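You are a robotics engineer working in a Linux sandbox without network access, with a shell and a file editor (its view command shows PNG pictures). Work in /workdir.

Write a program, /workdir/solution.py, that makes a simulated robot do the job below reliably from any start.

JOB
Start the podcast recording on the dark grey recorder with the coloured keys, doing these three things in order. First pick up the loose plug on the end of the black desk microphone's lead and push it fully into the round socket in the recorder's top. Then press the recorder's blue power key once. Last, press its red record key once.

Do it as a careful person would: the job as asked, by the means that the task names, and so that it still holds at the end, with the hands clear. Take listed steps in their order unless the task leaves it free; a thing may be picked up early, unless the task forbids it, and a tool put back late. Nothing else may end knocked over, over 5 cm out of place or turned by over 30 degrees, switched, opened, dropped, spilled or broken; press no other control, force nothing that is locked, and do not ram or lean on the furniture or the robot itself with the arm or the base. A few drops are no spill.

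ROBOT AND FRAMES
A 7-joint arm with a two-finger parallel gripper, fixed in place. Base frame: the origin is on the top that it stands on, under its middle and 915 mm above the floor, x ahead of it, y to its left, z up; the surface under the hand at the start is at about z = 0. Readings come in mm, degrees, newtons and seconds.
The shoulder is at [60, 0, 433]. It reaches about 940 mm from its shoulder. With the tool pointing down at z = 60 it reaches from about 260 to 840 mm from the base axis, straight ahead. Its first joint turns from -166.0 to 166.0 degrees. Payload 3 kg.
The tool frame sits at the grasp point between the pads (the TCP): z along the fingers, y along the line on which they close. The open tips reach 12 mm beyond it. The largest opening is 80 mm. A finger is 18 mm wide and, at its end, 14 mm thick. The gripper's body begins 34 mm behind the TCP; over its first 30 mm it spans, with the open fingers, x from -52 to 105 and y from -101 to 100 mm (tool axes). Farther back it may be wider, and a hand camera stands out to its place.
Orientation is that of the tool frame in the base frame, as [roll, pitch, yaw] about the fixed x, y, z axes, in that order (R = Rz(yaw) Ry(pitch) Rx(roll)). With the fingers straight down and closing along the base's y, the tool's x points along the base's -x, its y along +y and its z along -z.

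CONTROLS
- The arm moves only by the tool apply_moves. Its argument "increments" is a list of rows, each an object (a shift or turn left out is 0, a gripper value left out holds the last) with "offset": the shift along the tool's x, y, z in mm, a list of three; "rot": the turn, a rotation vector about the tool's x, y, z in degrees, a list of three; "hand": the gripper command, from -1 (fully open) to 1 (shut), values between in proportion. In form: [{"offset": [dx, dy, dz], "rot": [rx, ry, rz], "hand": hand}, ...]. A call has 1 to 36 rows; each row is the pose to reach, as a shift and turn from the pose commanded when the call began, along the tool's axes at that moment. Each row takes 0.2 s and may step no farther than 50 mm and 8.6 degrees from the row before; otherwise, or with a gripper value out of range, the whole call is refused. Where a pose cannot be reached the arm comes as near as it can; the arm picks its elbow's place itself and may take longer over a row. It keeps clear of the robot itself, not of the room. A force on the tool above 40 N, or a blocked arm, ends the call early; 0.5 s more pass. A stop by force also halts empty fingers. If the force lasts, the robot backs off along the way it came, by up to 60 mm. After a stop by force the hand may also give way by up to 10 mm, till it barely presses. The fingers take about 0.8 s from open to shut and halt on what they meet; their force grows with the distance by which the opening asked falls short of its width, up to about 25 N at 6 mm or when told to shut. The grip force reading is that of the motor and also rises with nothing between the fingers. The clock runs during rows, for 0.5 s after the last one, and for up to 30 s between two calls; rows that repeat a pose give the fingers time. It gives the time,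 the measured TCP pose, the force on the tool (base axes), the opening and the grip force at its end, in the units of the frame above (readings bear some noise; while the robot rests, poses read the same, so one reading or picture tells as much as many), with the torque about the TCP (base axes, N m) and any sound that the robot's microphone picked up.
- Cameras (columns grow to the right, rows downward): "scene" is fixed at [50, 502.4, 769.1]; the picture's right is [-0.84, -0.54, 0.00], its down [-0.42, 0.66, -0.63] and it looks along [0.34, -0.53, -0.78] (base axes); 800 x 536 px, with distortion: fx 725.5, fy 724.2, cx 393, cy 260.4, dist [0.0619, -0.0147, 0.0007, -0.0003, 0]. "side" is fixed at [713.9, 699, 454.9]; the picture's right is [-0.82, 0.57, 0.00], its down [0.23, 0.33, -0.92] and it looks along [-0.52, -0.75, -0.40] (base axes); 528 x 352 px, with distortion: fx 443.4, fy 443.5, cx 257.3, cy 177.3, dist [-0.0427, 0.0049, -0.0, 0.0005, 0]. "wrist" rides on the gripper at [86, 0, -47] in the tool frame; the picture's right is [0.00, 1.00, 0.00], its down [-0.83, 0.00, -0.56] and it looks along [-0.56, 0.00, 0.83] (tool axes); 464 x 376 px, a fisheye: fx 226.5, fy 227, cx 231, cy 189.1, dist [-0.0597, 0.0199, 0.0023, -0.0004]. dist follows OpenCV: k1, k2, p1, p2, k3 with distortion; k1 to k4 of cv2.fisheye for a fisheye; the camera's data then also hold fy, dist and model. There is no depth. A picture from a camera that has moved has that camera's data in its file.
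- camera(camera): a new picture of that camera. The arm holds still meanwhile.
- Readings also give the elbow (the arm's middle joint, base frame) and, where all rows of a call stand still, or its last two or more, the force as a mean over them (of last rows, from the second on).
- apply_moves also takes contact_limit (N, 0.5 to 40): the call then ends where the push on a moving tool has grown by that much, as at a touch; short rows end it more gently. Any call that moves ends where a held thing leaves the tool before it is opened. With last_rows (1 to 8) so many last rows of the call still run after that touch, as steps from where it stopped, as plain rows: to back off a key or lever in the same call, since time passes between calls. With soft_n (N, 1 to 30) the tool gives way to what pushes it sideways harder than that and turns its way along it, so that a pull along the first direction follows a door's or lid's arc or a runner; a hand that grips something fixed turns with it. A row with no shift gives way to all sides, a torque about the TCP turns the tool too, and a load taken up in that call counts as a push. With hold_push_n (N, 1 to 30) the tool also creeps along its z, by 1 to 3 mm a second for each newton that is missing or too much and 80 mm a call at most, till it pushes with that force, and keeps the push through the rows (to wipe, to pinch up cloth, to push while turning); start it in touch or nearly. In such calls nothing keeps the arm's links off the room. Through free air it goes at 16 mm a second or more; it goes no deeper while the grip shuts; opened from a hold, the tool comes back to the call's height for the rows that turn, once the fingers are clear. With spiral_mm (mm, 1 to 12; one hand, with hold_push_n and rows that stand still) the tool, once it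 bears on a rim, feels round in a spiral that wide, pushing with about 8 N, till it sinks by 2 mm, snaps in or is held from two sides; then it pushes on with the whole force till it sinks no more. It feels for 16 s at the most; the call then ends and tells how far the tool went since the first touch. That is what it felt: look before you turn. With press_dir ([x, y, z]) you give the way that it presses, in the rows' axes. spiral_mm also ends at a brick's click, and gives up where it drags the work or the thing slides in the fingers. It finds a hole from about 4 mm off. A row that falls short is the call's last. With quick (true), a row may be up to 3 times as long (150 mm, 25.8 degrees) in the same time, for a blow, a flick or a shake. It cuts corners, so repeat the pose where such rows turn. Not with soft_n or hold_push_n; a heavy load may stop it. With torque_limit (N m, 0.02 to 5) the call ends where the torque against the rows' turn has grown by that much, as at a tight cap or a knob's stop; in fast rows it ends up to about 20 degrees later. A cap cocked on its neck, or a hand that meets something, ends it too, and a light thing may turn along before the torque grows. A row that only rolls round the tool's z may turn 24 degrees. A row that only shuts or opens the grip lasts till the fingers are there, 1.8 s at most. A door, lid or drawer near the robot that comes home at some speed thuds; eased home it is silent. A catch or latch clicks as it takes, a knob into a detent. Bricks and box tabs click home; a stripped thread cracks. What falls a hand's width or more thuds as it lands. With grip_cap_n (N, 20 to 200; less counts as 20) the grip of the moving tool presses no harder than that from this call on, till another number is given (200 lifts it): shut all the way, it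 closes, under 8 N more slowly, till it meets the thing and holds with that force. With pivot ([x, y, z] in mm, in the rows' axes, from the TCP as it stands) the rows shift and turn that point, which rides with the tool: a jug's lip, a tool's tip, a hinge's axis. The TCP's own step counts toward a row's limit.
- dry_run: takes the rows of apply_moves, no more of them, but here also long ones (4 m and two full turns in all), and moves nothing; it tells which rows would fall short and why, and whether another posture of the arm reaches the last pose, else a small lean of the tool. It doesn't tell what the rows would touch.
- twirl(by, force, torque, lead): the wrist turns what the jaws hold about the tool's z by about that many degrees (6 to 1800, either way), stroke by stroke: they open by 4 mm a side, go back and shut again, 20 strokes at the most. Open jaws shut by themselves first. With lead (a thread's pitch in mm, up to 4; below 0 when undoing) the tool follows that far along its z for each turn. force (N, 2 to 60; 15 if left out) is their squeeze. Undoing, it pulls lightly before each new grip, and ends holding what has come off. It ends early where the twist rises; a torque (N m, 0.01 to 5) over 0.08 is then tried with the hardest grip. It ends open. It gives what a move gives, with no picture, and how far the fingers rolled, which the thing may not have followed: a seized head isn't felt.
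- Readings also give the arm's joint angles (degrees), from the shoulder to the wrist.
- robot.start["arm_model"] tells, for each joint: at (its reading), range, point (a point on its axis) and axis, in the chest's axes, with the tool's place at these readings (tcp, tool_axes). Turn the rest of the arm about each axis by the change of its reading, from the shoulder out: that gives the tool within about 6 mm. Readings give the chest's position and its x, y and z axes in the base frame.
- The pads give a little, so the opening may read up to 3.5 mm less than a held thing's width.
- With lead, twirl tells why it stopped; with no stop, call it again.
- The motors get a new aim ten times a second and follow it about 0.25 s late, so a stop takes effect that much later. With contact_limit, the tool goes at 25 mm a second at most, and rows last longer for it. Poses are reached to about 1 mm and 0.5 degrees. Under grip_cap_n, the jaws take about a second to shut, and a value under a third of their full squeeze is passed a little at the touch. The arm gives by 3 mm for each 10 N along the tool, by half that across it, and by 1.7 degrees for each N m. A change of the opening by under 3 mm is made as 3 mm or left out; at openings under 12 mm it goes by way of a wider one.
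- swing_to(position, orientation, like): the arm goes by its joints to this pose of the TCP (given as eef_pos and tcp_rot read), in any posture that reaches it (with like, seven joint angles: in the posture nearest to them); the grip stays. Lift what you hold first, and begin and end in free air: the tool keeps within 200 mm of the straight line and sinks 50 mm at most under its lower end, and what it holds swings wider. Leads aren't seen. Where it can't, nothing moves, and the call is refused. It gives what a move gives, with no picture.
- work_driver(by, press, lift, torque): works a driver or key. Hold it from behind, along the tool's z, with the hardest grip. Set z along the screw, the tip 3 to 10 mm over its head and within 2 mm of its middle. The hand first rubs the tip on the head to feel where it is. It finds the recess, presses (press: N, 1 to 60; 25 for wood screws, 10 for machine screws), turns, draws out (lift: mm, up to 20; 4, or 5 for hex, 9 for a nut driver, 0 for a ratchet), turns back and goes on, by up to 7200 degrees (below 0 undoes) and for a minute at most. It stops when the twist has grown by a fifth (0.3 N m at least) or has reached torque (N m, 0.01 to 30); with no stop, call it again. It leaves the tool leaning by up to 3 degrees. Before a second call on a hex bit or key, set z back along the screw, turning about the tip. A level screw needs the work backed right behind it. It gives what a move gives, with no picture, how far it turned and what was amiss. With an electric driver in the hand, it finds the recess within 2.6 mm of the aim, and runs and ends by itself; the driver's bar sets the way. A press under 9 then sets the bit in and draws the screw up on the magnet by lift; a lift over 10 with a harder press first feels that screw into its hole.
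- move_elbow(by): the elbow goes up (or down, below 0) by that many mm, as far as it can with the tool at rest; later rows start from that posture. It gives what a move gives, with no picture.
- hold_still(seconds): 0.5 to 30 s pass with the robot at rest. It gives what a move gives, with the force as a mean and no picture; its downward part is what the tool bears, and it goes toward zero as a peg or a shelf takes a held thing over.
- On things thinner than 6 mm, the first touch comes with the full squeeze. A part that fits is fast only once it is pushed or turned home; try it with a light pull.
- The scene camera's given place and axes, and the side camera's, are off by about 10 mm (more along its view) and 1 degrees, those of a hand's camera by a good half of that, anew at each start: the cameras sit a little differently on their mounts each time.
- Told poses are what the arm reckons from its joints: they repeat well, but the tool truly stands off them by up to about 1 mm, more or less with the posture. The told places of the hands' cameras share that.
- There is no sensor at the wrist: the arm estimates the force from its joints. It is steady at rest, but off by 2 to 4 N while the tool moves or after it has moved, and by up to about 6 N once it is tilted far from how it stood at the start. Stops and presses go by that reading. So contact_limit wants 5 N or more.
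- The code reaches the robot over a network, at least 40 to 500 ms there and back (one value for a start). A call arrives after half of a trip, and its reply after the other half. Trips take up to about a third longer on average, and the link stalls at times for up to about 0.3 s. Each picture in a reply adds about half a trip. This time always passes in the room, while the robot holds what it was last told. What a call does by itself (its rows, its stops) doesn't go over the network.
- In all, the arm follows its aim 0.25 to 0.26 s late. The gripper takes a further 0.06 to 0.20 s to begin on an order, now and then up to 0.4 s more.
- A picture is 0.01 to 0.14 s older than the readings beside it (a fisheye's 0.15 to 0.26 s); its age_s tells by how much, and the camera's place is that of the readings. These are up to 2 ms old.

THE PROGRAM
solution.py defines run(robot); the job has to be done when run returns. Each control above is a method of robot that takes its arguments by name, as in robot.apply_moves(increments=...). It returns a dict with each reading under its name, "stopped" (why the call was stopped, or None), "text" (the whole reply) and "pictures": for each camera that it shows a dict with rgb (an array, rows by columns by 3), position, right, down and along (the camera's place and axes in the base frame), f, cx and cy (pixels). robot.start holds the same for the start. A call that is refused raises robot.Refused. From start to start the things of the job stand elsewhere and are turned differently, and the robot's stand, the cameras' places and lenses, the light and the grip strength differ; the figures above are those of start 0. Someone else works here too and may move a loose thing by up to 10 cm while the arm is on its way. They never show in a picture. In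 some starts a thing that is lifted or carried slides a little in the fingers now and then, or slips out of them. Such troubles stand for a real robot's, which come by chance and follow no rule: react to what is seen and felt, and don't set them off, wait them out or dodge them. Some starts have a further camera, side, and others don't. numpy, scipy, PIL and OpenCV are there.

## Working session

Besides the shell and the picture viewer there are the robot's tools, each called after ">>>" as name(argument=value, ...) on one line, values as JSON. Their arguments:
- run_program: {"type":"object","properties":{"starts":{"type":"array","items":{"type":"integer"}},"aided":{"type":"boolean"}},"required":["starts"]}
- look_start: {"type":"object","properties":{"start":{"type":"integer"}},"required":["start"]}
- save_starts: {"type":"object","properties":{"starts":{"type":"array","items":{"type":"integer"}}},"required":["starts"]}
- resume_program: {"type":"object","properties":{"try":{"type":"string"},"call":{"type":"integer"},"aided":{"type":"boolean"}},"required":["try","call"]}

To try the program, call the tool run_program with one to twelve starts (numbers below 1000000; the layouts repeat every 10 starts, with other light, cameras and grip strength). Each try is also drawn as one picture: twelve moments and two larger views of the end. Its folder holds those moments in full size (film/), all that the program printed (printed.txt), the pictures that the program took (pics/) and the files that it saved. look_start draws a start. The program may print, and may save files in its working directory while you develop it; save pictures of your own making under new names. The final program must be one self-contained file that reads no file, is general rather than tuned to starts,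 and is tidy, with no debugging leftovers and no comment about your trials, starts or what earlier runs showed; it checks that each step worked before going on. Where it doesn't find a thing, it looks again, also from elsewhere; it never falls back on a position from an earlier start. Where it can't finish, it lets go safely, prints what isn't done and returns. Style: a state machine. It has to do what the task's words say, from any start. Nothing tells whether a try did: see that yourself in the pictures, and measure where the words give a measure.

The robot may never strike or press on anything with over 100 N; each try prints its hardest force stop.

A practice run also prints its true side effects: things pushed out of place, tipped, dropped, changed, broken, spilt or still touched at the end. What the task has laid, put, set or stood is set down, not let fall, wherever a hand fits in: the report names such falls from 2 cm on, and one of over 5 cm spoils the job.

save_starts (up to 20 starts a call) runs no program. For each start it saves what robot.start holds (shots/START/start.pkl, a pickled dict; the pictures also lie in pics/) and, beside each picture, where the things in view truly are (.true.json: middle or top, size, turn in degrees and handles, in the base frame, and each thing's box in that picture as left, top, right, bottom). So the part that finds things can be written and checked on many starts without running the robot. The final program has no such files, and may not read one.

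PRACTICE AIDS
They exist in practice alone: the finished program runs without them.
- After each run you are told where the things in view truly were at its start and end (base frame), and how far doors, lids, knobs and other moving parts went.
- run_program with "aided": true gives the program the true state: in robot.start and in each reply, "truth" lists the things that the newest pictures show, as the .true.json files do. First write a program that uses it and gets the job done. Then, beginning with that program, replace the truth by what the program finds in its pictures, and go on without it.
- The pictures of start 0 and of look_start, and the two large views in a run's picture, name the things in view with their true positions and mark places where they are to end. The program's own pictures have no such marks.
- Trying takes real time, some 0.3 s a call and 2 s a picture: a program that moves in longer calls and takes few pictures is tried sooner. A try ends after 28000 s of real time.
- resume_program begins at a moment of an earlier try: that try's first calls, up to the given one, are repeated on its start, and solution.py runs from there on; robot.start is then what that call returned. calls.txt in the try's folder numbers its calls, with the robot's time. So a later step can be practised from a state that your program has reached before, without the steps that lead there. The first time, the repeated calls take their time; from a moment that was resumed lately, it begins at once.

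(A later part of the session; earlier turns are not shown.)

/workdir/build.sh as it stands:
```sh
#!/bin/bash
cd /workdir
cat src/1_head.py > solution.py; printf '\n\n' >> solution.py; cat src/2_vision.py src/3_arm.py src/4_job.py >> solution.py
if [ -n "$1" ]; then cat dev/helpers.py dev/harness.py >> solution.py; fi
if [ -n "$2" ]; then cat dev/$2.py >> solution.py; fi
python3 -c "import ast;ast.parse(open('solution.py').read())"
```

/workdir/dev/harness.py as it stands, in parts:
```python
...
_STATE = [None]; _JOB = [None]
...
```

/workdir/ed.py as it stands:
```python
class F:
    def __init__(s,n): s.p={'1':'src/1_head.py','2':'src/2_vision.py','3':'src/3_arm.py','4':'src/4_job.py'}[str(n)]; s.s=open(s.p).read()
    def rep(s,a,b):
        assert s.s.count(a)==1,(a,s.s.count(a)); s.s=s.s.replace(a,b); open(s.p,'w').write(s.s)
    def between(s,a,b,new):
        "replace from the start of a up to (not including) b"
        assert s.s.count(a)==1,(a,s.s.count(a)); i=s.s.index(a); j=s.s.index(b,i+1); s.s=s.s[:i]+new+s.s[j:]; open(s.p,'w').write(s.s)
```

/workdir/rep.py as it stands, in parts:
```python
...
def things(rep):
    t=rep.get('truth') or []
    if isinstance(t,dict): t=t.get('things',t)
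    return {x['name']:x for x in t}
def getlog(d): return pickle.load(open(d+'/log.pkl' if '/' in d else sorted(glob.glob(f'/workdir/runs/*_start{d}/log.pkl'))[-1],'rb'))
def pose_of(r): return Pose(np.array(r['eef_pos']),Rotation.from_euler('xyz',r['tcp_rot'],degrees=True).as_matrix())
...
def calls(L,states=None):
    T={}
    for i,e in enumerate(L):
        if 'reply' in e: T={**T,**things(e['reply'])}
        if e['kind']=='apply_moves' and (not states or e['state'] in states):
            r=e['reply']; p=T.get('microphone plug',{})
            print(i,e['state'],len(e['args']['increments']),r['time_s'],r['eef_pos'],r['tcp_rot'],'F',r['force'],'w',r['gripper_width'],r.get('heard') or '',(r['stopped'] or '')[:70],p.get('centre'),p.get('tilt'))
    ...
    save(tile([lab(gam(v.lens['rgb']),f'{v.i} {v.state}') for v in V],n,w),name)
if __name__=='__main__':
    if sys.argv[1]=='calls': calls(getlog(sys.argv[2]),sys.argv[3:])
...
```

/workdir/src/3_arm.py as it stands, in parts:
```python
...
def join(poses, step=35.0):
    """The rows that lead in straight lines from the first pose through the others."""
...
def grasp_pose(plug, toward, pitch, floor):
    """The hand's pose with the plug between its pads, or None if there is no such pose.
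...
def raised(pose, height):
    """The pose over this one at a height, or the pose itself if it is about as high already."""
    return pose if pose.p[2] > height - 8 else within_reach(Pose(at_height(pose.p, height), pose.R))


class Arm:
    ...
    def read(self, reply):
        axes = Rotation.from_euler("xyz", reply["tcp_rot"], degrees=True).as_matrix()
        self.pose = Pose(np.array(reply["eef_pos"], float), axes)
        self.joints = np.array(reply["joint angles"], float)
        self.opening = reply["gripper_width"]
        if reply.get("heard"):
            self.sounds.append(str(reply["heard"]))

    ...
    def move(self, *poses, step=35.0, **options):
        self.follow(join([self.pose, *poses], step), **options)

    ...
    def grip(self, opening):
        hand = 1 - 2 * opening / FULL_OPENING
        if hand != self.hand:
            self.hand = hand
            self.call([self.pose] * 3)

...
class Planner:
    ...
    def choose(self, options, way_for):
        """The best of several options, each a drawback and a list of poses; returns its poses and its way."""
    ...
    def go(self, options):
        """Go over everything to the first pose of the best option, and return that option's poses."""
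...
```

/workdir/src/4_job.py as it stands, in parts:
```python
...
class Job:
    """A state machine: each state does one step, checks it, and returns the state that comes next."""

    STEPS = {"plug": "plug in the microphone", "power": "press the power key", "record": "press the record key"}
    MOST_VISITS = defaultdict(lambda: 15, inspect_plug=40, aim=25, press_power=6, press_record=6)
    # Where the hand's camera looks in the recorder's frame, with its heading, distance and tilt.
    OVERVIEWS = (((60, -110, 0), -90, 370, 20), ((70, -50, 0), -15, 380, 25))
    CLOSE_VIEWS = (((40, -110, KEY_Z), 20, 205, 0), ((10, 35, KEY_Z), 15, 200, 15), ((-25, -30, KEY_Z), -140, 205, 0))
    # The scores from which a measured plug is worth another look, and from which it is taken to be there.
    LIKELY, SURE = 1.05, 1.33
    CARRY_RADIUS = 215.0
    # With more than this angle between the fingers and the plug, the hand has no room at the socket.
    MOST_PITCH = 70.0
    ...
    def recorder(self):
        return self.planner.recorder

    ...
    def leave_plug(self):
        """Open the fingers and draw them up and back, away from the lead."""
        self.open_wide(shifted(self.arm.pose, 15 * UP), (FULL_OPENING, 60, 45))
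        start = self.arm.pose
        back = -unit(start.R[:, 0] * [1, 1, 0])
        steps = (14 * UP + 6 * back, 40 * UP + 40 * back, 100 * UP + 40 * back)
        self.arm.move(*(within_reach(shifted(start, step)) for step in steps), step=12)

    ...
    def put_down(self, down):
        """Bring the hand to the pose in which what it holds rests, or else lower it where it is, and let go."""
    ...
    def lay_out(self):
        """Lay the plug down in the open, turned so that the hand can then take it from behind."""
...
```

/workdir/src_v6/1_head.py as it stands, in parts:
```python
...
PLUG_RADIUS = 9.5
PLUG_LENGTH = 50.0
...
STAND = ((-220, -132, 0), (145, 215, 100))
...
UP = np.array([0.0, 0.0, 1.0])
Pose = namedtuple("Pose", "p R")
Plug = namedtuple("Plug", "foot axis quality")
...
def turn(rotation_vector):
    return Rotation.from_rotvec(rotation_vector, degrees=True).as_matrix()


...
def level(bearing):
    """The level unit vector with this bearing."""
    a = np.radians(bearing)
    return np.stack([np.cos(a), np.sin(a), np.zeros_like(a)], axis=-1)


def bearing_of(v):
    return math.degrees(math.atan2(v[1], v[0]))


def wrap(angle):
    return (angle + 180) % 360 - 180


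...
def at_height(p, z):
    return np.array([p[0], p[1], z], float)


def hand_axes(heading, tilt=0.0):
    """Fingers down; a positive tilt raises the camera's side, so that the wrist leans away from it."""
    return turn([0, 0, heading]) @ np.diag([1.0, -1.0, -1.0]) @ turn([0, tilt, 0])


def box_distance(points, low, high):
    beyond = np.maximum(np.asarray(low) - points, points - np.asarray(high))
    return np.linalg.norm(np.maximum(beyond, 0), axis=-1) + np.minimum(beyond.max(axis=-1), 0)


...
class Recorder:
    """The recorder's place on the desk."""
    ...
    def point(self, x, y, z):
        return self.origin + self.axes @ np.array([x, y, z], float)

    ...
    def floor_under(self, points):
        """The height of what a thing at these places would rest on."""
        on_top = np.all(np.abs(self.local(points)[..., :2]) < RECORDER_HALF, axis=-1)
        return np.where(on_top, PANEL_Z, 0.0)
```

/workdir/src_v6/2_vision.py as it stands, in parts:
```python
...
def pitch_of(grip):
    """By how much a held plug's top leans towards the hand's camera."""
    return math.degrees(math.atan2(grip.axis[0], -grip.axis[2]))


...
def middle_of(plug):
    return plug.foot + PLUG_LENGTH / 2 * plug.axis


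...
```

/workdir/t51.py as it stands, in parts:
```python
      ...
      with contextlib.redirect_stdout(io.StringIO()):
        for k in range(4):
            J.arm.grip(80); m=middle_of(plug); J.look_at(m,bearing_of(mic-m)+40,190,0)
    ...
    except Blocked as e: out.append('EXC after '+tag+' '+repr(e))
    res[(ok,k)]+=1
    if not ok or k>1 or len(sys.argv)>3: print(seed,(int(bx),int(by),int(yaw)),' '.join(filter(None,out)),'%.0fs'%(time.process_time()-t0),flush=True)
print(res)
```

```bash
cd /workdir && cat > e.py <<'EOF'
from ed import F
j=F(4)
j.rep('grasp_pose(laid, -UP, 55, 0)','grasp_pose(laid, -UP, self.MOST_PITCH, 0)')
j.rep('MOST_PITCH = 70.0','MOST_PITCH = 68.0')
j.rep('pitch_of(self.grip) < self.MOST_PITCH else','pitch_of(self.grip) < self.MOST_PITCH + 1 else')
EOF
python3 e.py; sed -i 's/        for k in range(4):/        tag="front"; J.arm.move(within_reach(Pose(rec.point(0,-110,280),J.arm.pose.R)))\n        for k in range(4):/' t51.py; (timeout 550 python3 t51.py 0 200 > o1.txt &  timeout 550 python3 t51.py 200 400 > o2.txt; wait); cat o1.txt o2.txt
```

```text
1 (430, -280, 180) [[ -95 -136] a-31] grasp fetch lay_out [[  23 -186] a-67] grasp80 lay_out [[ -29 -230] a-73] grasp80 lay_out [[  29 -180] a-67] grasp80 lay_out 2s
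11 (480, -180, 180) [[  36 -254] a51] grasp80 lay_out [[ -29 -231] a48] grasp80 lay_out [[  30 -230] a54] grasp80 lay_out [[ -30 -229] a42] grasp80 lay_out 1s
13 (580, -180, 90) [[ 125 -204] a-72] grasp80 lay_out [[ -29 -230] a-98] grasp80 lay_out [[  89 -180] a-83] grasp80 lay_out [[ -31 -180] a-64] grasp68 insert w80 2s
14 (330, -330, 135) [[  58 -154] a72] grasp90 lay_out [[ -28 -230] a89] grasp80 lay_out [[ -30 -230] a59] grasp90 lay_out [[ -29 -230] a65] grasp90 lay_out 1s
24 (430, -230, 180) [[  23 -226] a59] grasp90 lay_out [[ -30 -230] a51] grasp80 lay_out [[  31 -231] a65] grasp90 lay_out [[ -32 -229] a43] grasp80 lay_out 1s
25 (480, -180, 180) [[ -75 -255] a-94] grasp90 lay_out [[  28 -180] a-82] grasp90 lay_out [[ -32 -230] a-69] grasp80 lay_out [[  31 -180] a-76] grasp80 lay_out 2s
30 (430, -180, 180) [[ 104 -263] a-41] grasp90 lay_out [[ -30 -180] a-71] grasp80 lay_out [[  29 -231] a-43] grasp90 lay_out [[ -30 -180] a-58] grasp68 insert w80 2s
35 (380, -330, 135) [[ 114 -163] a-40] grasp90 lay_out [[ -32 -227] a15] grasp80 lay_out [[  34 -232] a78] grasp68 insert w80 1s
37 (330, -280, 135) [[-116 -186] a-23] grasp80 lay_out [[ -29 -231] a56] grasp90 lay_out [[ -33 -227] a25] grasp90 lay_out [[ -32 -228] a38] grasp90 lay_out 1s
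41 (530, -330, 180) [[-100 -160] a112] grasp100 lay_out [[  32 -230] a88] grasp80 lay_out [[ -30 -230] a52] grasp68 insert w80 1s
46 (480, -330, 90) [[ -60 -203] a143] grasp80 lay_out [[  88 -229] a60] grasp80 lay_out [[ -30 -230] a43] grasp68 insert w80 1s
48 (330, -230, 135) [[   6 -188] a74] grasp90 lay_out [[ -32 -229] a64] grasp90 lay_out [[ -31 -181] a-52] grasp90 lay_out [[ -29 -230] a-83] grasp90 lay_out 2s
54 (380, -180, 135) [[-113 -212] a-80] grasp80 lay_out [[ -32 -181] a-63] grasp80 lay_out [[ -29 -229] a-62] grasp90 lay_out [[ -30 -180] a-69] grasp90 lay_out 2s
60 (330, -230, 135) [[-120 -127] a110] grasp fetch EXC after lay_out NoWay('there is no free way') 1s
61 (430, -230, 180) [[  50 -185] a23] grasp100 lay_out [[ -31 -229] a36] grasp80 lay_out [[  27 -228] a52] grasp90 lay_out [[ -29 -231] a54] grasp80 lay_out 1s
68 (430, -230, 135) [[  50 -202] a167] grasp80 lay_out [[ -29 -230] a80] grasp80 lay_out [[  30 -230] a88] grasp80 lay_out [[ -30 -230] a55] grasp80 lay_out 1s
70 (530, -230, 135) [[ -46 -132] a82] grasp100 lay_out [[  88 -231] a99] grasp80 lay_out [[ -29 -231] a58] grasp68 insert w80 1s
74 (330, -330, 135) [[  51 -193] a58] grasp90 lay_out [[ -30 -230] a50] grasp90 lay_out [[ -30 -230] a51] grasp90 lay_out [[ -30 -230] a53] grasp90 lay_out 1s
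77 (280, -330, 135) [[ -68 -261] a-10] grasp90 lay_out [[ -30 -230] a48] grasp90 lay_out [[ -31 -230] a74] grasp90 lay_out [[ -28 -230] a87] grasp80 lay_out 1s
78 (530, -230, 90) [[   7 -158] a-4] grasp90 lay_out [[  90 -230] a47] grasp80 lay_out [[ -30 -230] a30] grasp68 insert w80 1s
82 (530, -330, 135) [[ -75 -129] a-6] grasp fetch EXC after lay_out NoWay('there is no free way') 0s
97 (330, -280, 90) [[   8 -129] a-60] grasp90 lay_out [[ -31 -229] a33] grasp80 lay_out [[ -29 -180] a-70] grasp90 lay_out [[ -28 -229] a-79] grasp90 lay_out 1s
101 (380, -330, 135) [[  81 -209] a-4] grasp90 lay_out [[ -30 -230] a48] grasp80 lay_out [[  33 -231] a76] grasp68 insert w80 1s
102 (480, -180, 135) [[  -7 -147] a43] grasp fetch lay_out [[  59 -154] a-60] grasp80 lay_out EXC after lay_out NoWay('there is no free way') 3s
105 (380, -280, 180) [[-108 -226] a3] grasp80 lay_out [[ -29 -231] a53] grasp80 lay_out [[  30 -230] a60] grasp90 lay_out [[ -29 -231] a63] grasp80 lay_out 1s
107 (280, -280, 180) [[   3 -179] a31] grasp100 lay_out [[ -29 -230] a72] grasp90 lay_out [[ -31 -230] a65] grasp90 lay_out [[ -27 -231] a84] grasp90 lay_out 1s
108 (280, -330, 180) [[-103 -258] a-34] grasp90 lay_out [[ -32 -180] a-85] grasp90 lay_out [[ -27 -182] a-138] grasp90 lay_out [[ -30 -180] a-111] grasp90 lay_out 2s
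114 (330, -280, 180) [[ -16 -186] a60] grasp90 lay_out [[ -30 -230] a68] grasp90 lay_out [[ -31 -230] a63] grasp90 lay_out [[ -30 -230] a65] grasp90 lay_out 1s
117 (330, -330, 135) [[  31 -256] a51] grasp90 lay_out [[ -31 -229] a34] grasp90 lay_out [[ -29 -230] a72] grasp68 insert w80 1s
120 (380, -330, 90) [[ -66 -196] a49] grasp90 lay_out [[  29 -229] a53] grasp80 lay_out EXC after lay_out NoWay('there is no free way') 2s
121 (380, -280, 135) [[  92 -211] a76] grasp90 lay_out [[ -29 -230] a68] grasp80 lay_out [[  32 -230] a87] grasp90 lay_out [[ -30 -230] a47] grasp80 lay_out 1s
123 (280, -280, 135) [[ -74 -292] a-44] grasp100 lay_out [[ -31 -180] a-78] grasp90 lay_out [[ -29 -180] a-115] grasp90 lay_out [[ -31 -180] a-79] grasp90 lay_out 2s
125 (430, -330, 90) [[ -28 -293] a-59] grasp80 lay_out [[ -29 -180] a-81] grasp80 lay_out [[  31 -230] a-72] grasp80 lay_out [[ -27 -180] a-104] grasp80 lay_out 1s
127 (480, -180, 135) [[ -53 -143] a-26] grasp90 lay_out [[ -30 -233] a9] grasp80 lay_out [[  32 -231] a59] grasp80 lay_out [[ -32 -228] a36] grasp68 insert w80 1s
131 (430, -280, 135) [[  11 -299] a-58] grasp80 lay_out [[ -31 -181] a-38] grasp80 lay_out [[  29 -230] a63] grasp80 lay_out [[ -29 -231] a66] grasp68 insert w80 1s
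133 (480, -330, 90) [[ -36 -212] a59] grasp80 lay_out [[  91 -230] a89] grasp80 lay_out [[ -32 -229] a60] grasp68 insert w80 0s
135 (430, -280, 180) [[ 113 -128] a-33] grasp90 lay_out [[ -31 -228] a14] grasp80 lay_out [[  29 -229] a45] grasp90 lay_out [[ -30 -230] a37] grasp80 lay_out 1s
137 (430, -330, 90) [[ -18 -202] a26] grasp80 lay_out [[  29 -228] a24] grasp80 lay_out [[ -30 -230] a20] grasp68 insert w80 1s
138 (530, -280, 135) [[  19 -138] a121] grasp100 lay_out [[ -29 -230] a82] grasp80 lay_out [[  89 -230] a65] grasp80 lay_out [[ -29 -230] a53] grasp68 insert w80 1s
144 (380, -330, 135) [[ -53 -311] a-9] grasp80 lay_out [[ -30 -230] a47] grasp80 lay_out [[  29 -229] a43] grasp90 lay_out [[ -29 -231] a47] grasp80 lay_out 1s
146 (480, -280, 180) [[-115 -138] a-26] grasp fetch lay_out [[  48 -242] a44] grasp80 lay_out [[ -31 -228] a18] grasp68 insert w80 1s
148 (480, -330, 135) [[ 125 -154] a-25] grasp100 lay_out [[ -29 -229] a-48] grasp80 lay_out [[  31 -180] a-83] grasp80 lay_out [[ -28 -230] a-95] grasp80 lay_out 2s
153 (530, -330, 135) [[-104 -154] a-11] grasp fetch lay_out [[  24 -212] a1] grasp80 lay_out [[  90 -230] a46] grasp80 lay_out [[ -29 -232] a42] grasp68 insert w80 1s
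156 (530, -280, 180) [[-111 -134] a-3] grasp fetch EXC after lay_out NoWay('there is no free way') 1s
158 (430, -330, 90) [[  29 -208] a104] grasp90 lay_out [[ -34 -227] a32] grasp80 lay_out [[  32 -232] a55] grasp80 lay_out [[ -31 -229] a37] grasp80 lay_out 1s
160 (280, -280, 135) [[ -37 -198] a66] grasp90 lay_out [[ -33 -228] a44] grasp90 lay_out [[ -27 -230] a94] grasp90 lay_out [[ -30 -230] a122] grasp68 insert w80 1s
163 (430, -330, 90) [[  21 -166] a-33] grasp80 lay_out [[ -30 -230] a31] grasp80 lay_out [[  33 -233] a63] grasp80 lay_out [[ -29 -231] a66] grasp68 insert w80 1s
164 (530, -280, 135) [[ -13 -134] a-19] grasp90 lay_out [[  91 -231] a54] grasp80 lay_out [[ -30 -231] a42] grasp68 insert w80 1s
172 (380, -180, 135) [[  27 -267] a42] grasp100 lay_out [[ -31 -229] a48] grasp80 lay_out [[ -31 -181] a-43] grasp80 lay_out [[ -31 -231] a-27] grasp80 lay_out 1s
179 (330, -330, 135) [[-133 -166] a112] grasp90 lay_out [[ -32 -229] a56] grasp90 lay_out [[ -27 -231] a77] grasp68 insert w80 1s
185 (330, -230, 180) [[ -70 -283] a-52] grasp90 lay_out [[ -31 -180] a-87] grasp90 lay_out [[ -30 -230] a-83] grasp90 lay_out [[ -31 -180] a-85] grasp90 lay_out 2s
188 (430, -180, 180) [[  95 -204] a110] grasp90 lay_out [[ -30 -230] a68] grasp80 lay_out [[  31 -230] a79] grasp80 lay_out EXC after lay_out NoWay('there is no free way') 2s
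195 (280, -330, 135) [[ -88 -296] a78] grasp90 lay_out [[ -31 -230] a70] grasp90 lay_out [[ -30 -230] a69] grasp90 lay_out [[ -29 -230] a77] grasp90 lay_out 1s
196 (380, -330, 135) [[  65 -140] a-68] grasp90 lay_out [[ -30 -180] a-69] grasp80 lay_out [[ -28 -229] a-77] grasp80 lay_out [[ -29 -180] a-91] grasp80 lay_out 2s
199 (480, -330, 135) [[ 139 -277] a-43] grasp90 lay_out [[ -30 -227] a-9] grasp80 lay_out [[  91 -231] a46] grasp90 lay_out [[ -31 -227] a9] grasp68 insert w80 1s
Counter({(True, 0): 91, (True, 1): 54, (False, 3): 29, (True, 2): 12, (True, 3): 9, (False, 0): 3, (False, 2): 2})
201 (380, -330, 90) [[  -1 -209] a85] grasp90 lay_out [[  30 -230] a66] grasp80 lay_out [[ -30 -230] a55] grasp80 lay_out [[  30 -230] a64] grasp80 lay_out 1s
203 (380, -280, 135) [[ 102 -203] a37] grasp100 lay_out [[ -31 -229] a41] grasp80 lay_out [[ -30 -230] a40] grasp80 lay_out [[ -29 -179] a-64] grasp80 lay_out 1s
204 (530, -280, 180) [[  35 -284] a-76] grasp80 lay_out [[ -28 -180] a-108] grasp80 lay_out [[  92 -180] a-101] grasp90 lay_out [[ -31 -180] a-114] grasp90 lay_out 2s
207 (430, -280, 180) [[  -3 -157] a-27] grasp90 lay_out [[ -31 -229] a35] grasp80 lay_out [[  34 -233] a73] grasp80 lay_out [[ -27 -231] a84] grasp80 lay_out 1s
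210 (380, -280, 135) [[ -21 -204] a-92] grasp90 lay_out [[ -31 -230] a-81] grasp90 lay_out [[ -30 -180] a-87] grasp90 lay_out [[ -32 -231] a-62] grasp80 lay_out 2s
211 (430, -280, 135) [[ 139 -139] a65] grasp EXC after fetch NoWay('there is no free way') 0s
212 (280, -280, 180) [[  -2 -169] a-55] grasp100 lay_out [[ -30 -180] a-118] grasp90 lay_out [[ -33 -179] a-97] grasp90 lay_out [[ -30 -180] a-99] grasp90 lay_out 2s
213 (330, -280, 135) [[ -24 -249] a13] grasp90 lay_out [[ -33 -228] a48] grasp90 lay_out [[ -28 -230] a92] grasp90 lay_out [[ -27 -231] a83] grasp90 lay_out 1s
214 (430, -180, 135) [[  92 -133] a-89] grasp90 lay_out [[ -31 -230] a-78] grasp80 lay_out [[  29 -181] a-43] grasp80 lay_out [[ -31 -231] a-34] grasp80 lay_out 2s
218 (480, -330, 180) [[  85 -199] a-40] grasp80 lay_out [[ -30 -180] a-61] grasp80 lay_out [[  31 -231] a53] grasp80 lay_out [[ -32 -228] a27] grasp80 lay_out 1s
219 (330, -280, 135) [[  88 -128] a-38] grasp EXC after fetch NoWay('there is no free way') 0s
221 (280, -280, 180) [[ -56 -285] a37] grasp90 lay_out [[ -29 -230] a68] grasp90 lay_out [[ -31 -230] a64] grasp90 lay_out [[ -28 -231] a76] grasp90 lay_out 2s
222 (430, -230, 135) [[  64 -152] a138] grasp90 lay_out [[ -31 -230] a45] grasp80 lay_out [[  29 -229] a40] grasp80 lay_out [[ -28 -231] a76] grasp68 insert w80 1s
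226 (630, -280, 180) [[ 126 -160] a79] grasp90 lay_out [[ -27 -231] a91] grasp80 lay_out [[  89 -230] a67] grasp68 insert w80 1s
230 (480, -180, 180) [[ 116 -126] a13] grasp EXC after fetch NoWay('there is no free way') 0s
231 (330, -280, 90) [[ -93 -246] a47] grasp80 lay_out [[ -31 -229] a41] grasp80 lay_out [[ -30 -180] a-58] grasp80 lay_out [[ -30 -230] a-79] grasp90 lay_out 2s
232 (530, -280, 180) [[  17 -275] a13] grasp80 lay_out [[  90 -230] a52] grasp80 lay_out [[ -31 -228] a22] grasp68 insert w80 1s
233 (530, -230, 135) [[   1 -150] a110] grasp100 lay_out [[  91 -230] a89] grasp80 lay_out [[ -28 -230] a86] grasp80 lay_out [[  91 -230] a79] grasp80 lay_out 1s
234 (430, -330, 135) [[ -57 -269] a40] grasp80 lay_out [[  30 -230] a46] grasp80 lay_out [[ -31 -228] a22] grasp80 lay_out [[  29 -229] a50] grasp80 lay_out 1s
236 (480, -330, 180) [[ 118 -179] a26] grasp100 lay_out [[ -30 -228] a-6] grasp80 lay_out [[  29 -227] a13] grasp80 lay_out [[ -30 -228] a-8] grasp80 lay_out 1s
241 (380, -330, 90) [[   8 -315] a45] grasp80 lay_out [[ -31 -229] a21] grasp80 lay_out [[  30 -230] a59] grasp80 lay_out [[ -30 -230] a51] grasp68 insert w80 1s
247 (380, -330, 135) [[  30 -212] a23] grasp90 lay_out [[ -29 -231] a55] grasp80 lay_out [[  30 -230] a64] grasp90 lay_out [[ -30 -230] a56] grasp80 lay_out 1s
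251 (280, -280, 180) [[ -75 -254] a63] grasp90 lay_out [[ -30 -230] a64] grasp90 lay_out [[ -32 -229] a51] grasp90 lay_out [[ -30 -230] a84] grasp90 lay_out 1s
253 (480, -230, 135) [[-112 -186] a-103] grasp90 lay_out [[  32 -180] a-105] grasp90 lay_out [[ -31 -230] a-98] grasp80 lay_out [[  28 -180] a-88] grasp68 insert w80 2s
254 (380, -230, 180) [[  71 -293] a79] grasp90 lay_out [[ -31 -229] a44] grasp90 lay_out [[ -30 -180] a-84] grasp90 lay_out [[ -30 -230] a-77] grasp90 lay_out 2s
277 (280, -280, 180) [[ -15 -322] a74] grasp68 EXC after carry NoWay('there is no free way') 2s
279 (580, -230, 90) [[ -47 -242] a-92] grasp80 lay_out [[  91 -180] a-89] grasp80 lay_out [[ -30 -180] a-50] grasp68 insert w80 1s
284 (330, -280, 135) [[  31 -141] a-9] grasp90 lay_out [[ -30 -230] a63] grasp90 lay_out [[ -30 -230] a66] grasp90 lay_out [[ -29 -230] a73] grasp90 lay_out 1s
290 (380, -230, 135) [[ -40 -303] a62] grasp80 lay_out [[ -30 -230] a57] grasp80 lay_out [[ -30 -230] a57] grasp80 lay_out [[ -29 -231] a64] grasp80 lay_out 1s
294 (480, -280, 135) [[  29 -174] a-8] grasp90 lay_out [[ -29 -231] a35] grasp80 lay_out [[  30 -230] a45] grasp80 lay_out [[ -28 -232] a58] grasp68 insert w80 1s
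298 (430, -280, 135) [[ -10 -139] a36] grasp fetch lay_out [[ -38 -223] a41] grasp80 lay_out [[  31 -231] a57] grasp80 lay_out [[ -31 -230] a45] grasp80 lay_out 1s
305 (380, -280, 135) [[ -13 -217] a-73] grasp90 lay_out [[ -28 -180] a-98] grasp90 lay_out [[ -28 -230] a-105] grasp90 lay_out [[ -30 -180] a-111] grasp90 lay_out 2s
306 (580, -180, 90) [[ -94 -154] a143] grasp fetch EXC after lay_out NoWay('there is no free way') 1s
314 (430, -330, 135) [[  72 -213] a-48] grasp90 lay_out [[ -30 -230] a-55] grasp80 lay_out [[  30 -180] a-84] grasp80 lay_out [[ -30 -230] a-82] grasp80 lay_out 1s
316 (380, -330, 135) [[  84 -144] a146] grasp90 lay_out [[ -29 -231] a64] grasp80 lay_out [[  29 -230] a65] grasp90 lay_out [[ -32 -228] a40] grasp80 lay_out 1s
317 (330, -280, 90) [[ -47 -308] a-6] grasp80 lay_out [[ -30 -230] a48] grasp80 lay_out [[ -30 -230] a46] grasp80 lay_out [[ -27 -180] a-98] grasp90 lay_out 1s
320 (380, -330, 135) [[ -79 -198] a-10] grasp80 lay_out [[ -30 -230] a55] grasp80 lay_out [[  29 -229] a56] grasp90 lay_out [[ -30 -230] a47] grasp80 lay_out 1s
321 (430, -280, 90) [[  -2 -181] a47] grasp90 lay_out [[  30 -230] a57] grasp80 lay_out [[ -29 -231] a55] grasp68 insert w80 1s
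322 (430, -330, 135) [[ -83 -285] a35] grasp80 lay_out [[ -30 -229] a29] grasp80 lay_out [[  31 -231] a44] grasp80 lay_out [[ -29 -231] a42] grasp68 insert w80 1s
323 (580, -230, 135) [[ 133 -178] a-43] grasp90 lay_out [[  32 -179] a-76] grasp80 lay_out [[ -32 -231] a-63] grasp68 insert w80 1s
328 (380, -330, 135) [[  77 -193] a128] grasp90 lay_out [[ -30 -230] a61] grasp80 lay_out [[  29 -230] a61] grasp90 lay_out [[ -29 -230] a60] grasp80 lay_out 1s
331 (380, -230, 180) [[ -12 -166] a87] grasp100 lay_out [[ -31 -229] a55] grasp90 lay_out [[ -30 -230] a52] grasp90 lay_out [[ -30 -230] a53] grasp90 lay_out 1s
332 (430, -180, 135) [[ -54 -195] a-29] grasp80 lay_out [[  31 -179] a-61] grasp90 lay_out [[ -27 -229] a-85] grasp90 lay_out [[  32 -180] a-103] grasp90 lay_out 2s
333 (380, -330, 135) [[  18 -165] a154] grasp90 lay_out [[ -33 -228] a46] grasp80 lay_out [[  31 -231] a59] grasp90 lay_out [[ -30 -230] a55] grasp80 lay_out 1s
335 (430, -330, 180) [[ -49 -264] a18] grasp80 lay_out [[  32 -231] a64] grasp80 lay_out [[ -28 -231] a73] grasp68 insert w80 1s
337 (380, -330, 135) [[  42 -150] a131] grasp90 lay_out [[ -30 -230] a51] grasp80 lay_out [[  29 -230] a54] grasp90 lay_out [[ -30 -230] a43] grasp80 lay_out 1s
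339 (480, -280, 180) [[ -57 -248] a-9] grasp80 lay_out [[  29 -228] a16] grasp80 lay_out [[ -29 -231] a44] grasp68 insert w80 1s
340 (480, -280, 180) [[  25 -153] a-88] grasp80 lay_out [[ -32 -231] a-65] grasp80 lay_out [[  33 -179] a-85] grasp80 lay_out [[ -32 -230] a-72] grasp80 lay_out 1s
342 (380, -230, 180) [[ -69 -186] a81] grasp100 lay_out [[ -29 -231] a74] grasp80 lay_out [[ -32 -229] a62] grasp80 lay_out [[ -31 -229] a51] grasp90 lay_out 1s
343 (280, -330, 135) [[ -62 -310] a-7] grasp100 lay_out [[ -30 -230] a50] grasp90 lay_out [[ -30 -230] a79] grasp90 lay_out [[ -31 -230] a75] grasp90 lay_out 1s
344 (430, -330, 180) [[ 135 -241] a-11] grasp100 lay_out [[ -30 -229] a17] grasp80 lay_out [[  29 -229] a47] grasp80 lay_out [[ -26 -233] a74] grasp68 insert w80 1s
346 (480, -230, 135) [[ -28 -199] a147] grasp80 lay_out [[  29 -230] a64] grasp80 lay_out [[  88 -229] a58] grasp90 lay_out [[ -30 -230] a43] grasp80 lay_out 1s
352 (480, -180, 180) [[ -31 -151] a64] grasp100 lay_out [[  29 -229] a41] grasp80 lay_out [[ -31 -228] a21] grasp80 lay_out [[  31 -231] a68] grasp80 lay_out 1s
353 (330, -330, 135) [[  68 -178] a164] grasp90 lay_out [[ -32 -229] a51] grasp90 lay_out [[ -30 -230] a53] grasp90 lay_out [[ -31 -230] a48] grasp90 lay_out 1s
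356 (430, -330, 135) [[  83 -182] a-62] grasp90 lay_out [[ -30 -180] a-78] grasp80 lay_out [[  30 -230] a-64] grasp80 lay_out [[ -31 -180] a-71] grasp80 lay_out 2s
358 (530, -280, 135) [[ -19 -194] a7] grasp90 lay_out [[  90 -230] a58] grasp80 lay_out [[ -31 -229] a34] grasp68 insert w80 1s
359 (430, -230, 90) [[ -20 -134] a104] grasp100 lay_out [[  28 -229] a50] grasp80 lay_out [[ -30 -229] a39] grasp68 insert w80 1s
363 (630, -280, 180) [[ -62 -143] a141] grasp90 lay_out [[  31 -230] a81] grasp80 lay_out [[ -29 -231] a48] grasp68 insert w80 1s
366 (480, -230, 180) [[   3 -161] a135] grasp100 lay_out [[ -31 -229] a37] grasp80 lay_out [[  30 -230] a46] grasp80 lay_out [[ -29 -231] a47] grasp68 insert w80 1s
370 (380, -330, 135) [[-103 -205] a-76] grasp80 lay_out [[ -30 -230] a-67] grasp80 lay_out [[ -32 -181] a-63] grasp80 lay_out [[ -29 -231] a44] grasp80 lay_out 1s
378 (630, -180, 180) [[ 132 -166] a66] grasp100 lay_out [[  33 -231] a83] grasp80 lay_out [[ -33 -229] a54] grasp68 insert w80 1s
384 (330, -230, 135) [[  41 -158] a50] grasp100 lay_out [[ -31 -230] a79] grasp90 lay_out [[ -30 -230] a81] grasp90 lay_out [[ -25 -229] a118] grasp68 insert w80 1s
385 (630, -230, 180) [[ -88 -153] a140] grasp fetch EXC after lay_out NoWay('there is no free way') 0s
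386 (380, -280, 180) [[  16 -176] a4] grasp90 lay_out [[ -29 -231] a52] grasp80 lay_out [[  29 -229] a50] grasp90 lay_out [[ -29 -231] a55] grasp80 lay_out 1s
387 (380, -230, 135) [[ -10 -158] a34] grasp fetch lay_out [[  59 -227] a96] grasp80 lay_out [[ -29 -230] a91] grasp80 lay_out [[ -30 -230] a62] grasp80 lay_out 2s
398 (430, -230, 135) [[ -51 -287] a-78] grasp80 lay_out [[ -29 -179] a-67] grasp80 lay_out [[  29 -231] a-46] grasp80 lay_out [[ -29 -180] a-65] grasp68 insert w80 1s
Counter({(True, 0): 86, (True, 1): 48, (False, 3): 40, (True, 2): 11, (True, 3): 9, (False, 0): 6})
```

```bash
cd /workdir && cat > t52.py <<'EOF'
exec(open("rep.py").read().split("if __name__")[0])
import os
for d in sorted(glob.glob('runs/0[012]*_start*')):
    if int(d[5:8])<9 or not os.path.exists(d+'/log.pkl'): continue
    L=getlog(d); out=[]; T={}; first=True
    for i,e in enumerate(L):
        if 'reply' in e: T={**T,**things(e['reply'])}; continue
        j=e['job']
        if e['name']=='inspect_plug' and e['next']=='grasp':
            rec=Recorder(*j['rec'][1:]); p=Plug(*j['plug']); t=T['microphone plug']['tilt']
            out.append('|t%.0f'%t+('a%.0f'%wrap(bearing_of(p.axis)-rec.yaw) if t>40 else ''))
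        if e['name']=='grasp': out.append('p%.0f'%pitch_of(Plug(*j['grip'])) if e['next']=='lift' else e['next'][:5])
        if e['name'] in('insert','rock'): out.append('>'+e['next'][:3])
    if sum(o[0]=='|' for o in out)>1: print(d[5:].replace('_start',':'),''.join(out))
EOF
python3 t52.py
```

```text
009:37 |t0exc N|t0exc N|t0p-0|t1p-0>rel
010:46 |t0p15|t49a134p45>rel
010:48 |t3p15|t1p15|t10p15>rel
011:50 |t0p15|t58a-24exc N|t58a-23p82>rel
011:53 |t13p15|t63a143p45>roc>wit>roc>wit>roc>wit|t0p15>rel
011:56 |t0p15|t90a-154exc N|t90a-154exc N|t90a-156exc N
012:58 |t3p15|t11p15>rel
013:70 |t0p15|t55a-32p82|t12p35|t19p35>roc>rel
013:71 |t4p15|t9p15|t18p25|t15p15>rel
013:72 |t0p5|t13inspe|t90a15p82|t90a15p90|t90a25exc N|t90a26exc N|t90a25exc N|t90a25exc N|t90a26exc N|t90a25exc N|t90a25exc N|t90a25exc N|t90a25exc N|t90a25exc N|t90a25exc N|t90a25
013:73 |t13p15|t23p15|t12p15|t20p15>rel
013:74 |t0p6|t0inspe|t68a-115exc N|t68a-115exc N|t68a-115exc N|t68a-115exc N
013:75 |t3p15|t6p15|t27p15|t10p15|t10p15>rel
014:76 |t0p5|t47a136p45|t49a138p30|t52a140p45>roc>wit>rel
014:77 |t0p25|t7p25|t54a-23p90|t52a-12fetch|t52a-12fetch|t52a-11fetch|t52a-12fetch|t52a-12fetch|t52a-12fetch|t52a-12p90|t48a-11p90>rel
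014:78 |t3p15|t8p15|t8p15|t1p15>rel
014:79 |t0p15|t8p15|t9p15|t10p15>rel
014:82 |t0p-5|t0p-5|t0p-15|t1fetch|t0p15>rel
014:84 |t0p5|t1p-5|t0p-5|t0p-5>rel
015:83 |t13p15|t14p15|t21p15|t16p15|t25p15>rel
015:85 |t3p15|t16p15|t22p15>rel
015:87 |t0p25|t53a-23p90|t7p25|t20p35>roc>wit>roc>wit>roc>wit|t17p15>roc>wit>roc>wit>rel
015:92 |t0p-4|t0p-5|t0p-5|t0p-5|t0p-15|t0p-15|t1exc B|t1exc B|t1exc B|t1exc B|t1exc B|t1exc B|t1exc B|t1exc B
017:110 |t0inspe|t0p15>rel
017:113 |t13inspe|t13p15>rel
017:115 |t3inspe|t3p15>rel
017:117 |t0inspe|t0p25>rel
017:118 |t3inspe|t3p15>rel
021:120 |t0p15>rec|t90a153p90>set|t90a154exc B|t90a151p90>set|t90a156p90>set
021:122 |t0p-5>rec|t23p-15>rel
021:125 |t3p15>rec|t48a135inspe|t48a135inspe|t48a135inspe|t48a60p45>rel
```

```bash
cd /workdir && cat > e.py <<'EOF'
from ed import F
j=F(4)
j.between('''    def lay_out(self):''','''        self.put_down(down)
        self.candidates''','''    def lay_out(self):
        """Lay the plug down in the open, turned so that the hand can then take it from behind."""
        was = at_height(middle_of(self.plug), self.recorder.floor_under(self.picked_at.p))
        options = []
        for x, y, aside in itertools.product((-60, 0, 60), (-180, -230, -280), range(-150, 151, 30)):
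            place = self.recorder.point(x, y, 0)
            swing = turn([0, 0, aside])
            bearing = bearing_of(self.lead[10] - was) + aside
            laid = [Plug(place + PLUG_RADIUS * UP - PLUG_LENGTH / 2 * axis, axis, 0)
                    for axis in level(bearing + np.array([-15, 15]))]
            astray = abs(wrap(bearing - bearing_of(self.microphone - place)))
            room = min(box_distance(place, *STAND) - 50, np.linalg.norm(place - was) + 30, 130)
            options.append(((abs(aside) + astray) / 30 - room / 10,
                            [Pose(place + swing @ (self.picked_at.p - was), swing @ self.picked_at.R)]
                            + [grasp_pose(plug, -UP, 66, 0) for plug in laid]))
        (down, *_), _ = self.planner.choose(options, self.planner.any_way)
''')
j.rep('MOST_PITCH = 68.0','MOST_PITCH = 85.0')
j.rep('pitch_of(self.grip) < self.MOST_PITCH + 1 else','pitch_of(self.grip) < self.MOST_PITCH else')
EOF
python3 e.py; sed -i 's/if not ok or k>1 or/if not ok or k>2 or/; s/res\[(ok,k)\]+=1/res[(ok,k)]+=1; res[[o for o in out if o.startswith("grasp")][-1] if ok else "x"]+=1/' t51.py; (timeout 550 python3 t51.py 0 200 > o1.txt &  timeout 550 python3 t51.py 200 400 > o2.txt; wait); cut -c1-230 o1.txt | tail -25; tail -1 o2.txt
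```

```text
1 (430, -280, 180) [[ -95 -136] a-31] grasp fetch EXC after lay_out NoWay('there is no free way') 1s
60 (330, -230, 135) [[-120 -127] a110] grasp fetch EXC after lay_out NoWay('there is no free way') 2s
77 (280, -330, 135) [[ -68 -261] a-10] grasp90 lay_out [[ -60 -180] a-101] grasp90 lay_out [[   0 -180] a-136] grasp90 lay_out EXC after lay_out NoWay('there is no free way') 4s
82 (530, -330, 135) [[ -75 -129] a-6] grasp fetch EXC after lay_out NoWay('there is no free way') 1s
97 (330, -280, 90) [[   8 -129] a-60] grasp90 lay_out [[ -58 -180] a-101] grasp90 lay_out [[   1 -181] a-136] grasp100 lay_out [[ -62 -231] a117] grasp68 insert w80 3s
117 (330, -330, 135) [[  31 -256] a51] grasp90 lay_out [[ -61 -229] a45] grasp90 lay_out [[   1 -280] a83] grasp90 lay_out [[ -60 -230] a147] grasp68 insert w80 2s
123 (280, -280, 135) [[ -74 -292] a-44] grasp100 lay_out [[ -61 -180] a-97] grasp90 lay_out [[ -59 -180] a-105] grasp90 lay_out [[ -61 -180] a-98] grasp90 lay_out 4s
156 (530, -280, 180) [[-111 -134] a-3] grasp fetch EXC after lay_out NoWay('there is no free way') 1s
172 (380, -180, 135) [[  27 -267] a42] grasp100 lay_out [[ -58 -180] a-90] grasp90 lay_out [[  -1 -180] a-84] grasp90 lay_out [[ -61 -180] a-75] grasp80 insert w80 2s
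185 (330, -230, 180) [[ -70 -283] a-52] grasp90 lay_out [[ -61 -180] a-77] grasp90 lay_out [[   0 -230] a-111] grasp90 lay_out [[ -61 -180] a-105] grasp90 lay_out 3s
Counter({'grasp68': 143, (True, 0): 123, (True, 1): 65, 'grasp80': 48, 'x': 7, (False, 0): 4, (False, 3): 3, (True, 3): 3, (True, 2): 2, 'grasp62': 2})
Counter({'grasp68': 136, (True, 0): 124, (True, 1): 57, 'grasp80': 49, 'x': 14, (False, 3): 7, (False, 0): 6, (True, 2): 5, 'grasp62': 1, (False, 1): 1})
```

```bash
cd /workdir && cat dev/helpers.py && cat > dev/exp4.py <<'EOF'

# ---- practice experiment: lay the plug on its side before the job, to exercise the recovery
_lift = Job.lift; _ONCE = []
def lift(self):
    if _ONCE: return _lift(self)
    _ONCE.append(1); _STATE[0] = 'exp'
    g = np.random.default_rng(int(self.arm.robot.start['pictures']['scene']['rgb'].sum()))
    self.leave_plug(); self.arm.grip(0)
    c = self.plug.foot; b = bearing_of(self.microphone - c) + g.choice([-1, 1]) * g.uniform(10, 100)
    opts = [(0, [Pose(at_height(c - 45 * level(b), 150), hand_axes(b + 90 * s)), Pose(at_height(c - 45 * level(b), 48), hand_axes(b + 90 * s)), Pose(at_height(c + 70 * level(b), 26), hand_axes(b + 90 * s))]) for s in (1, -1)]
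    self.arm.hand = 0.99
    poses = self.planner.go(opts)
    self.arm.move(*poses[1:], step=15); self.arm.move(raised(self.arm.pose, 170))
    self.candidates = [Plug(at_height(c, 0), UP, 0)]
    return self.inspect_plug
lift.__name__ = 'lift'
Job.lift = lift
EOF
./build.sh dev exp4 && python3 t47.py 0 60 | tail -5
```

```text
_HELPERS=('foot_height','socket_heading','stand_off','leave_plug','put_back','loose_in_socket')
```

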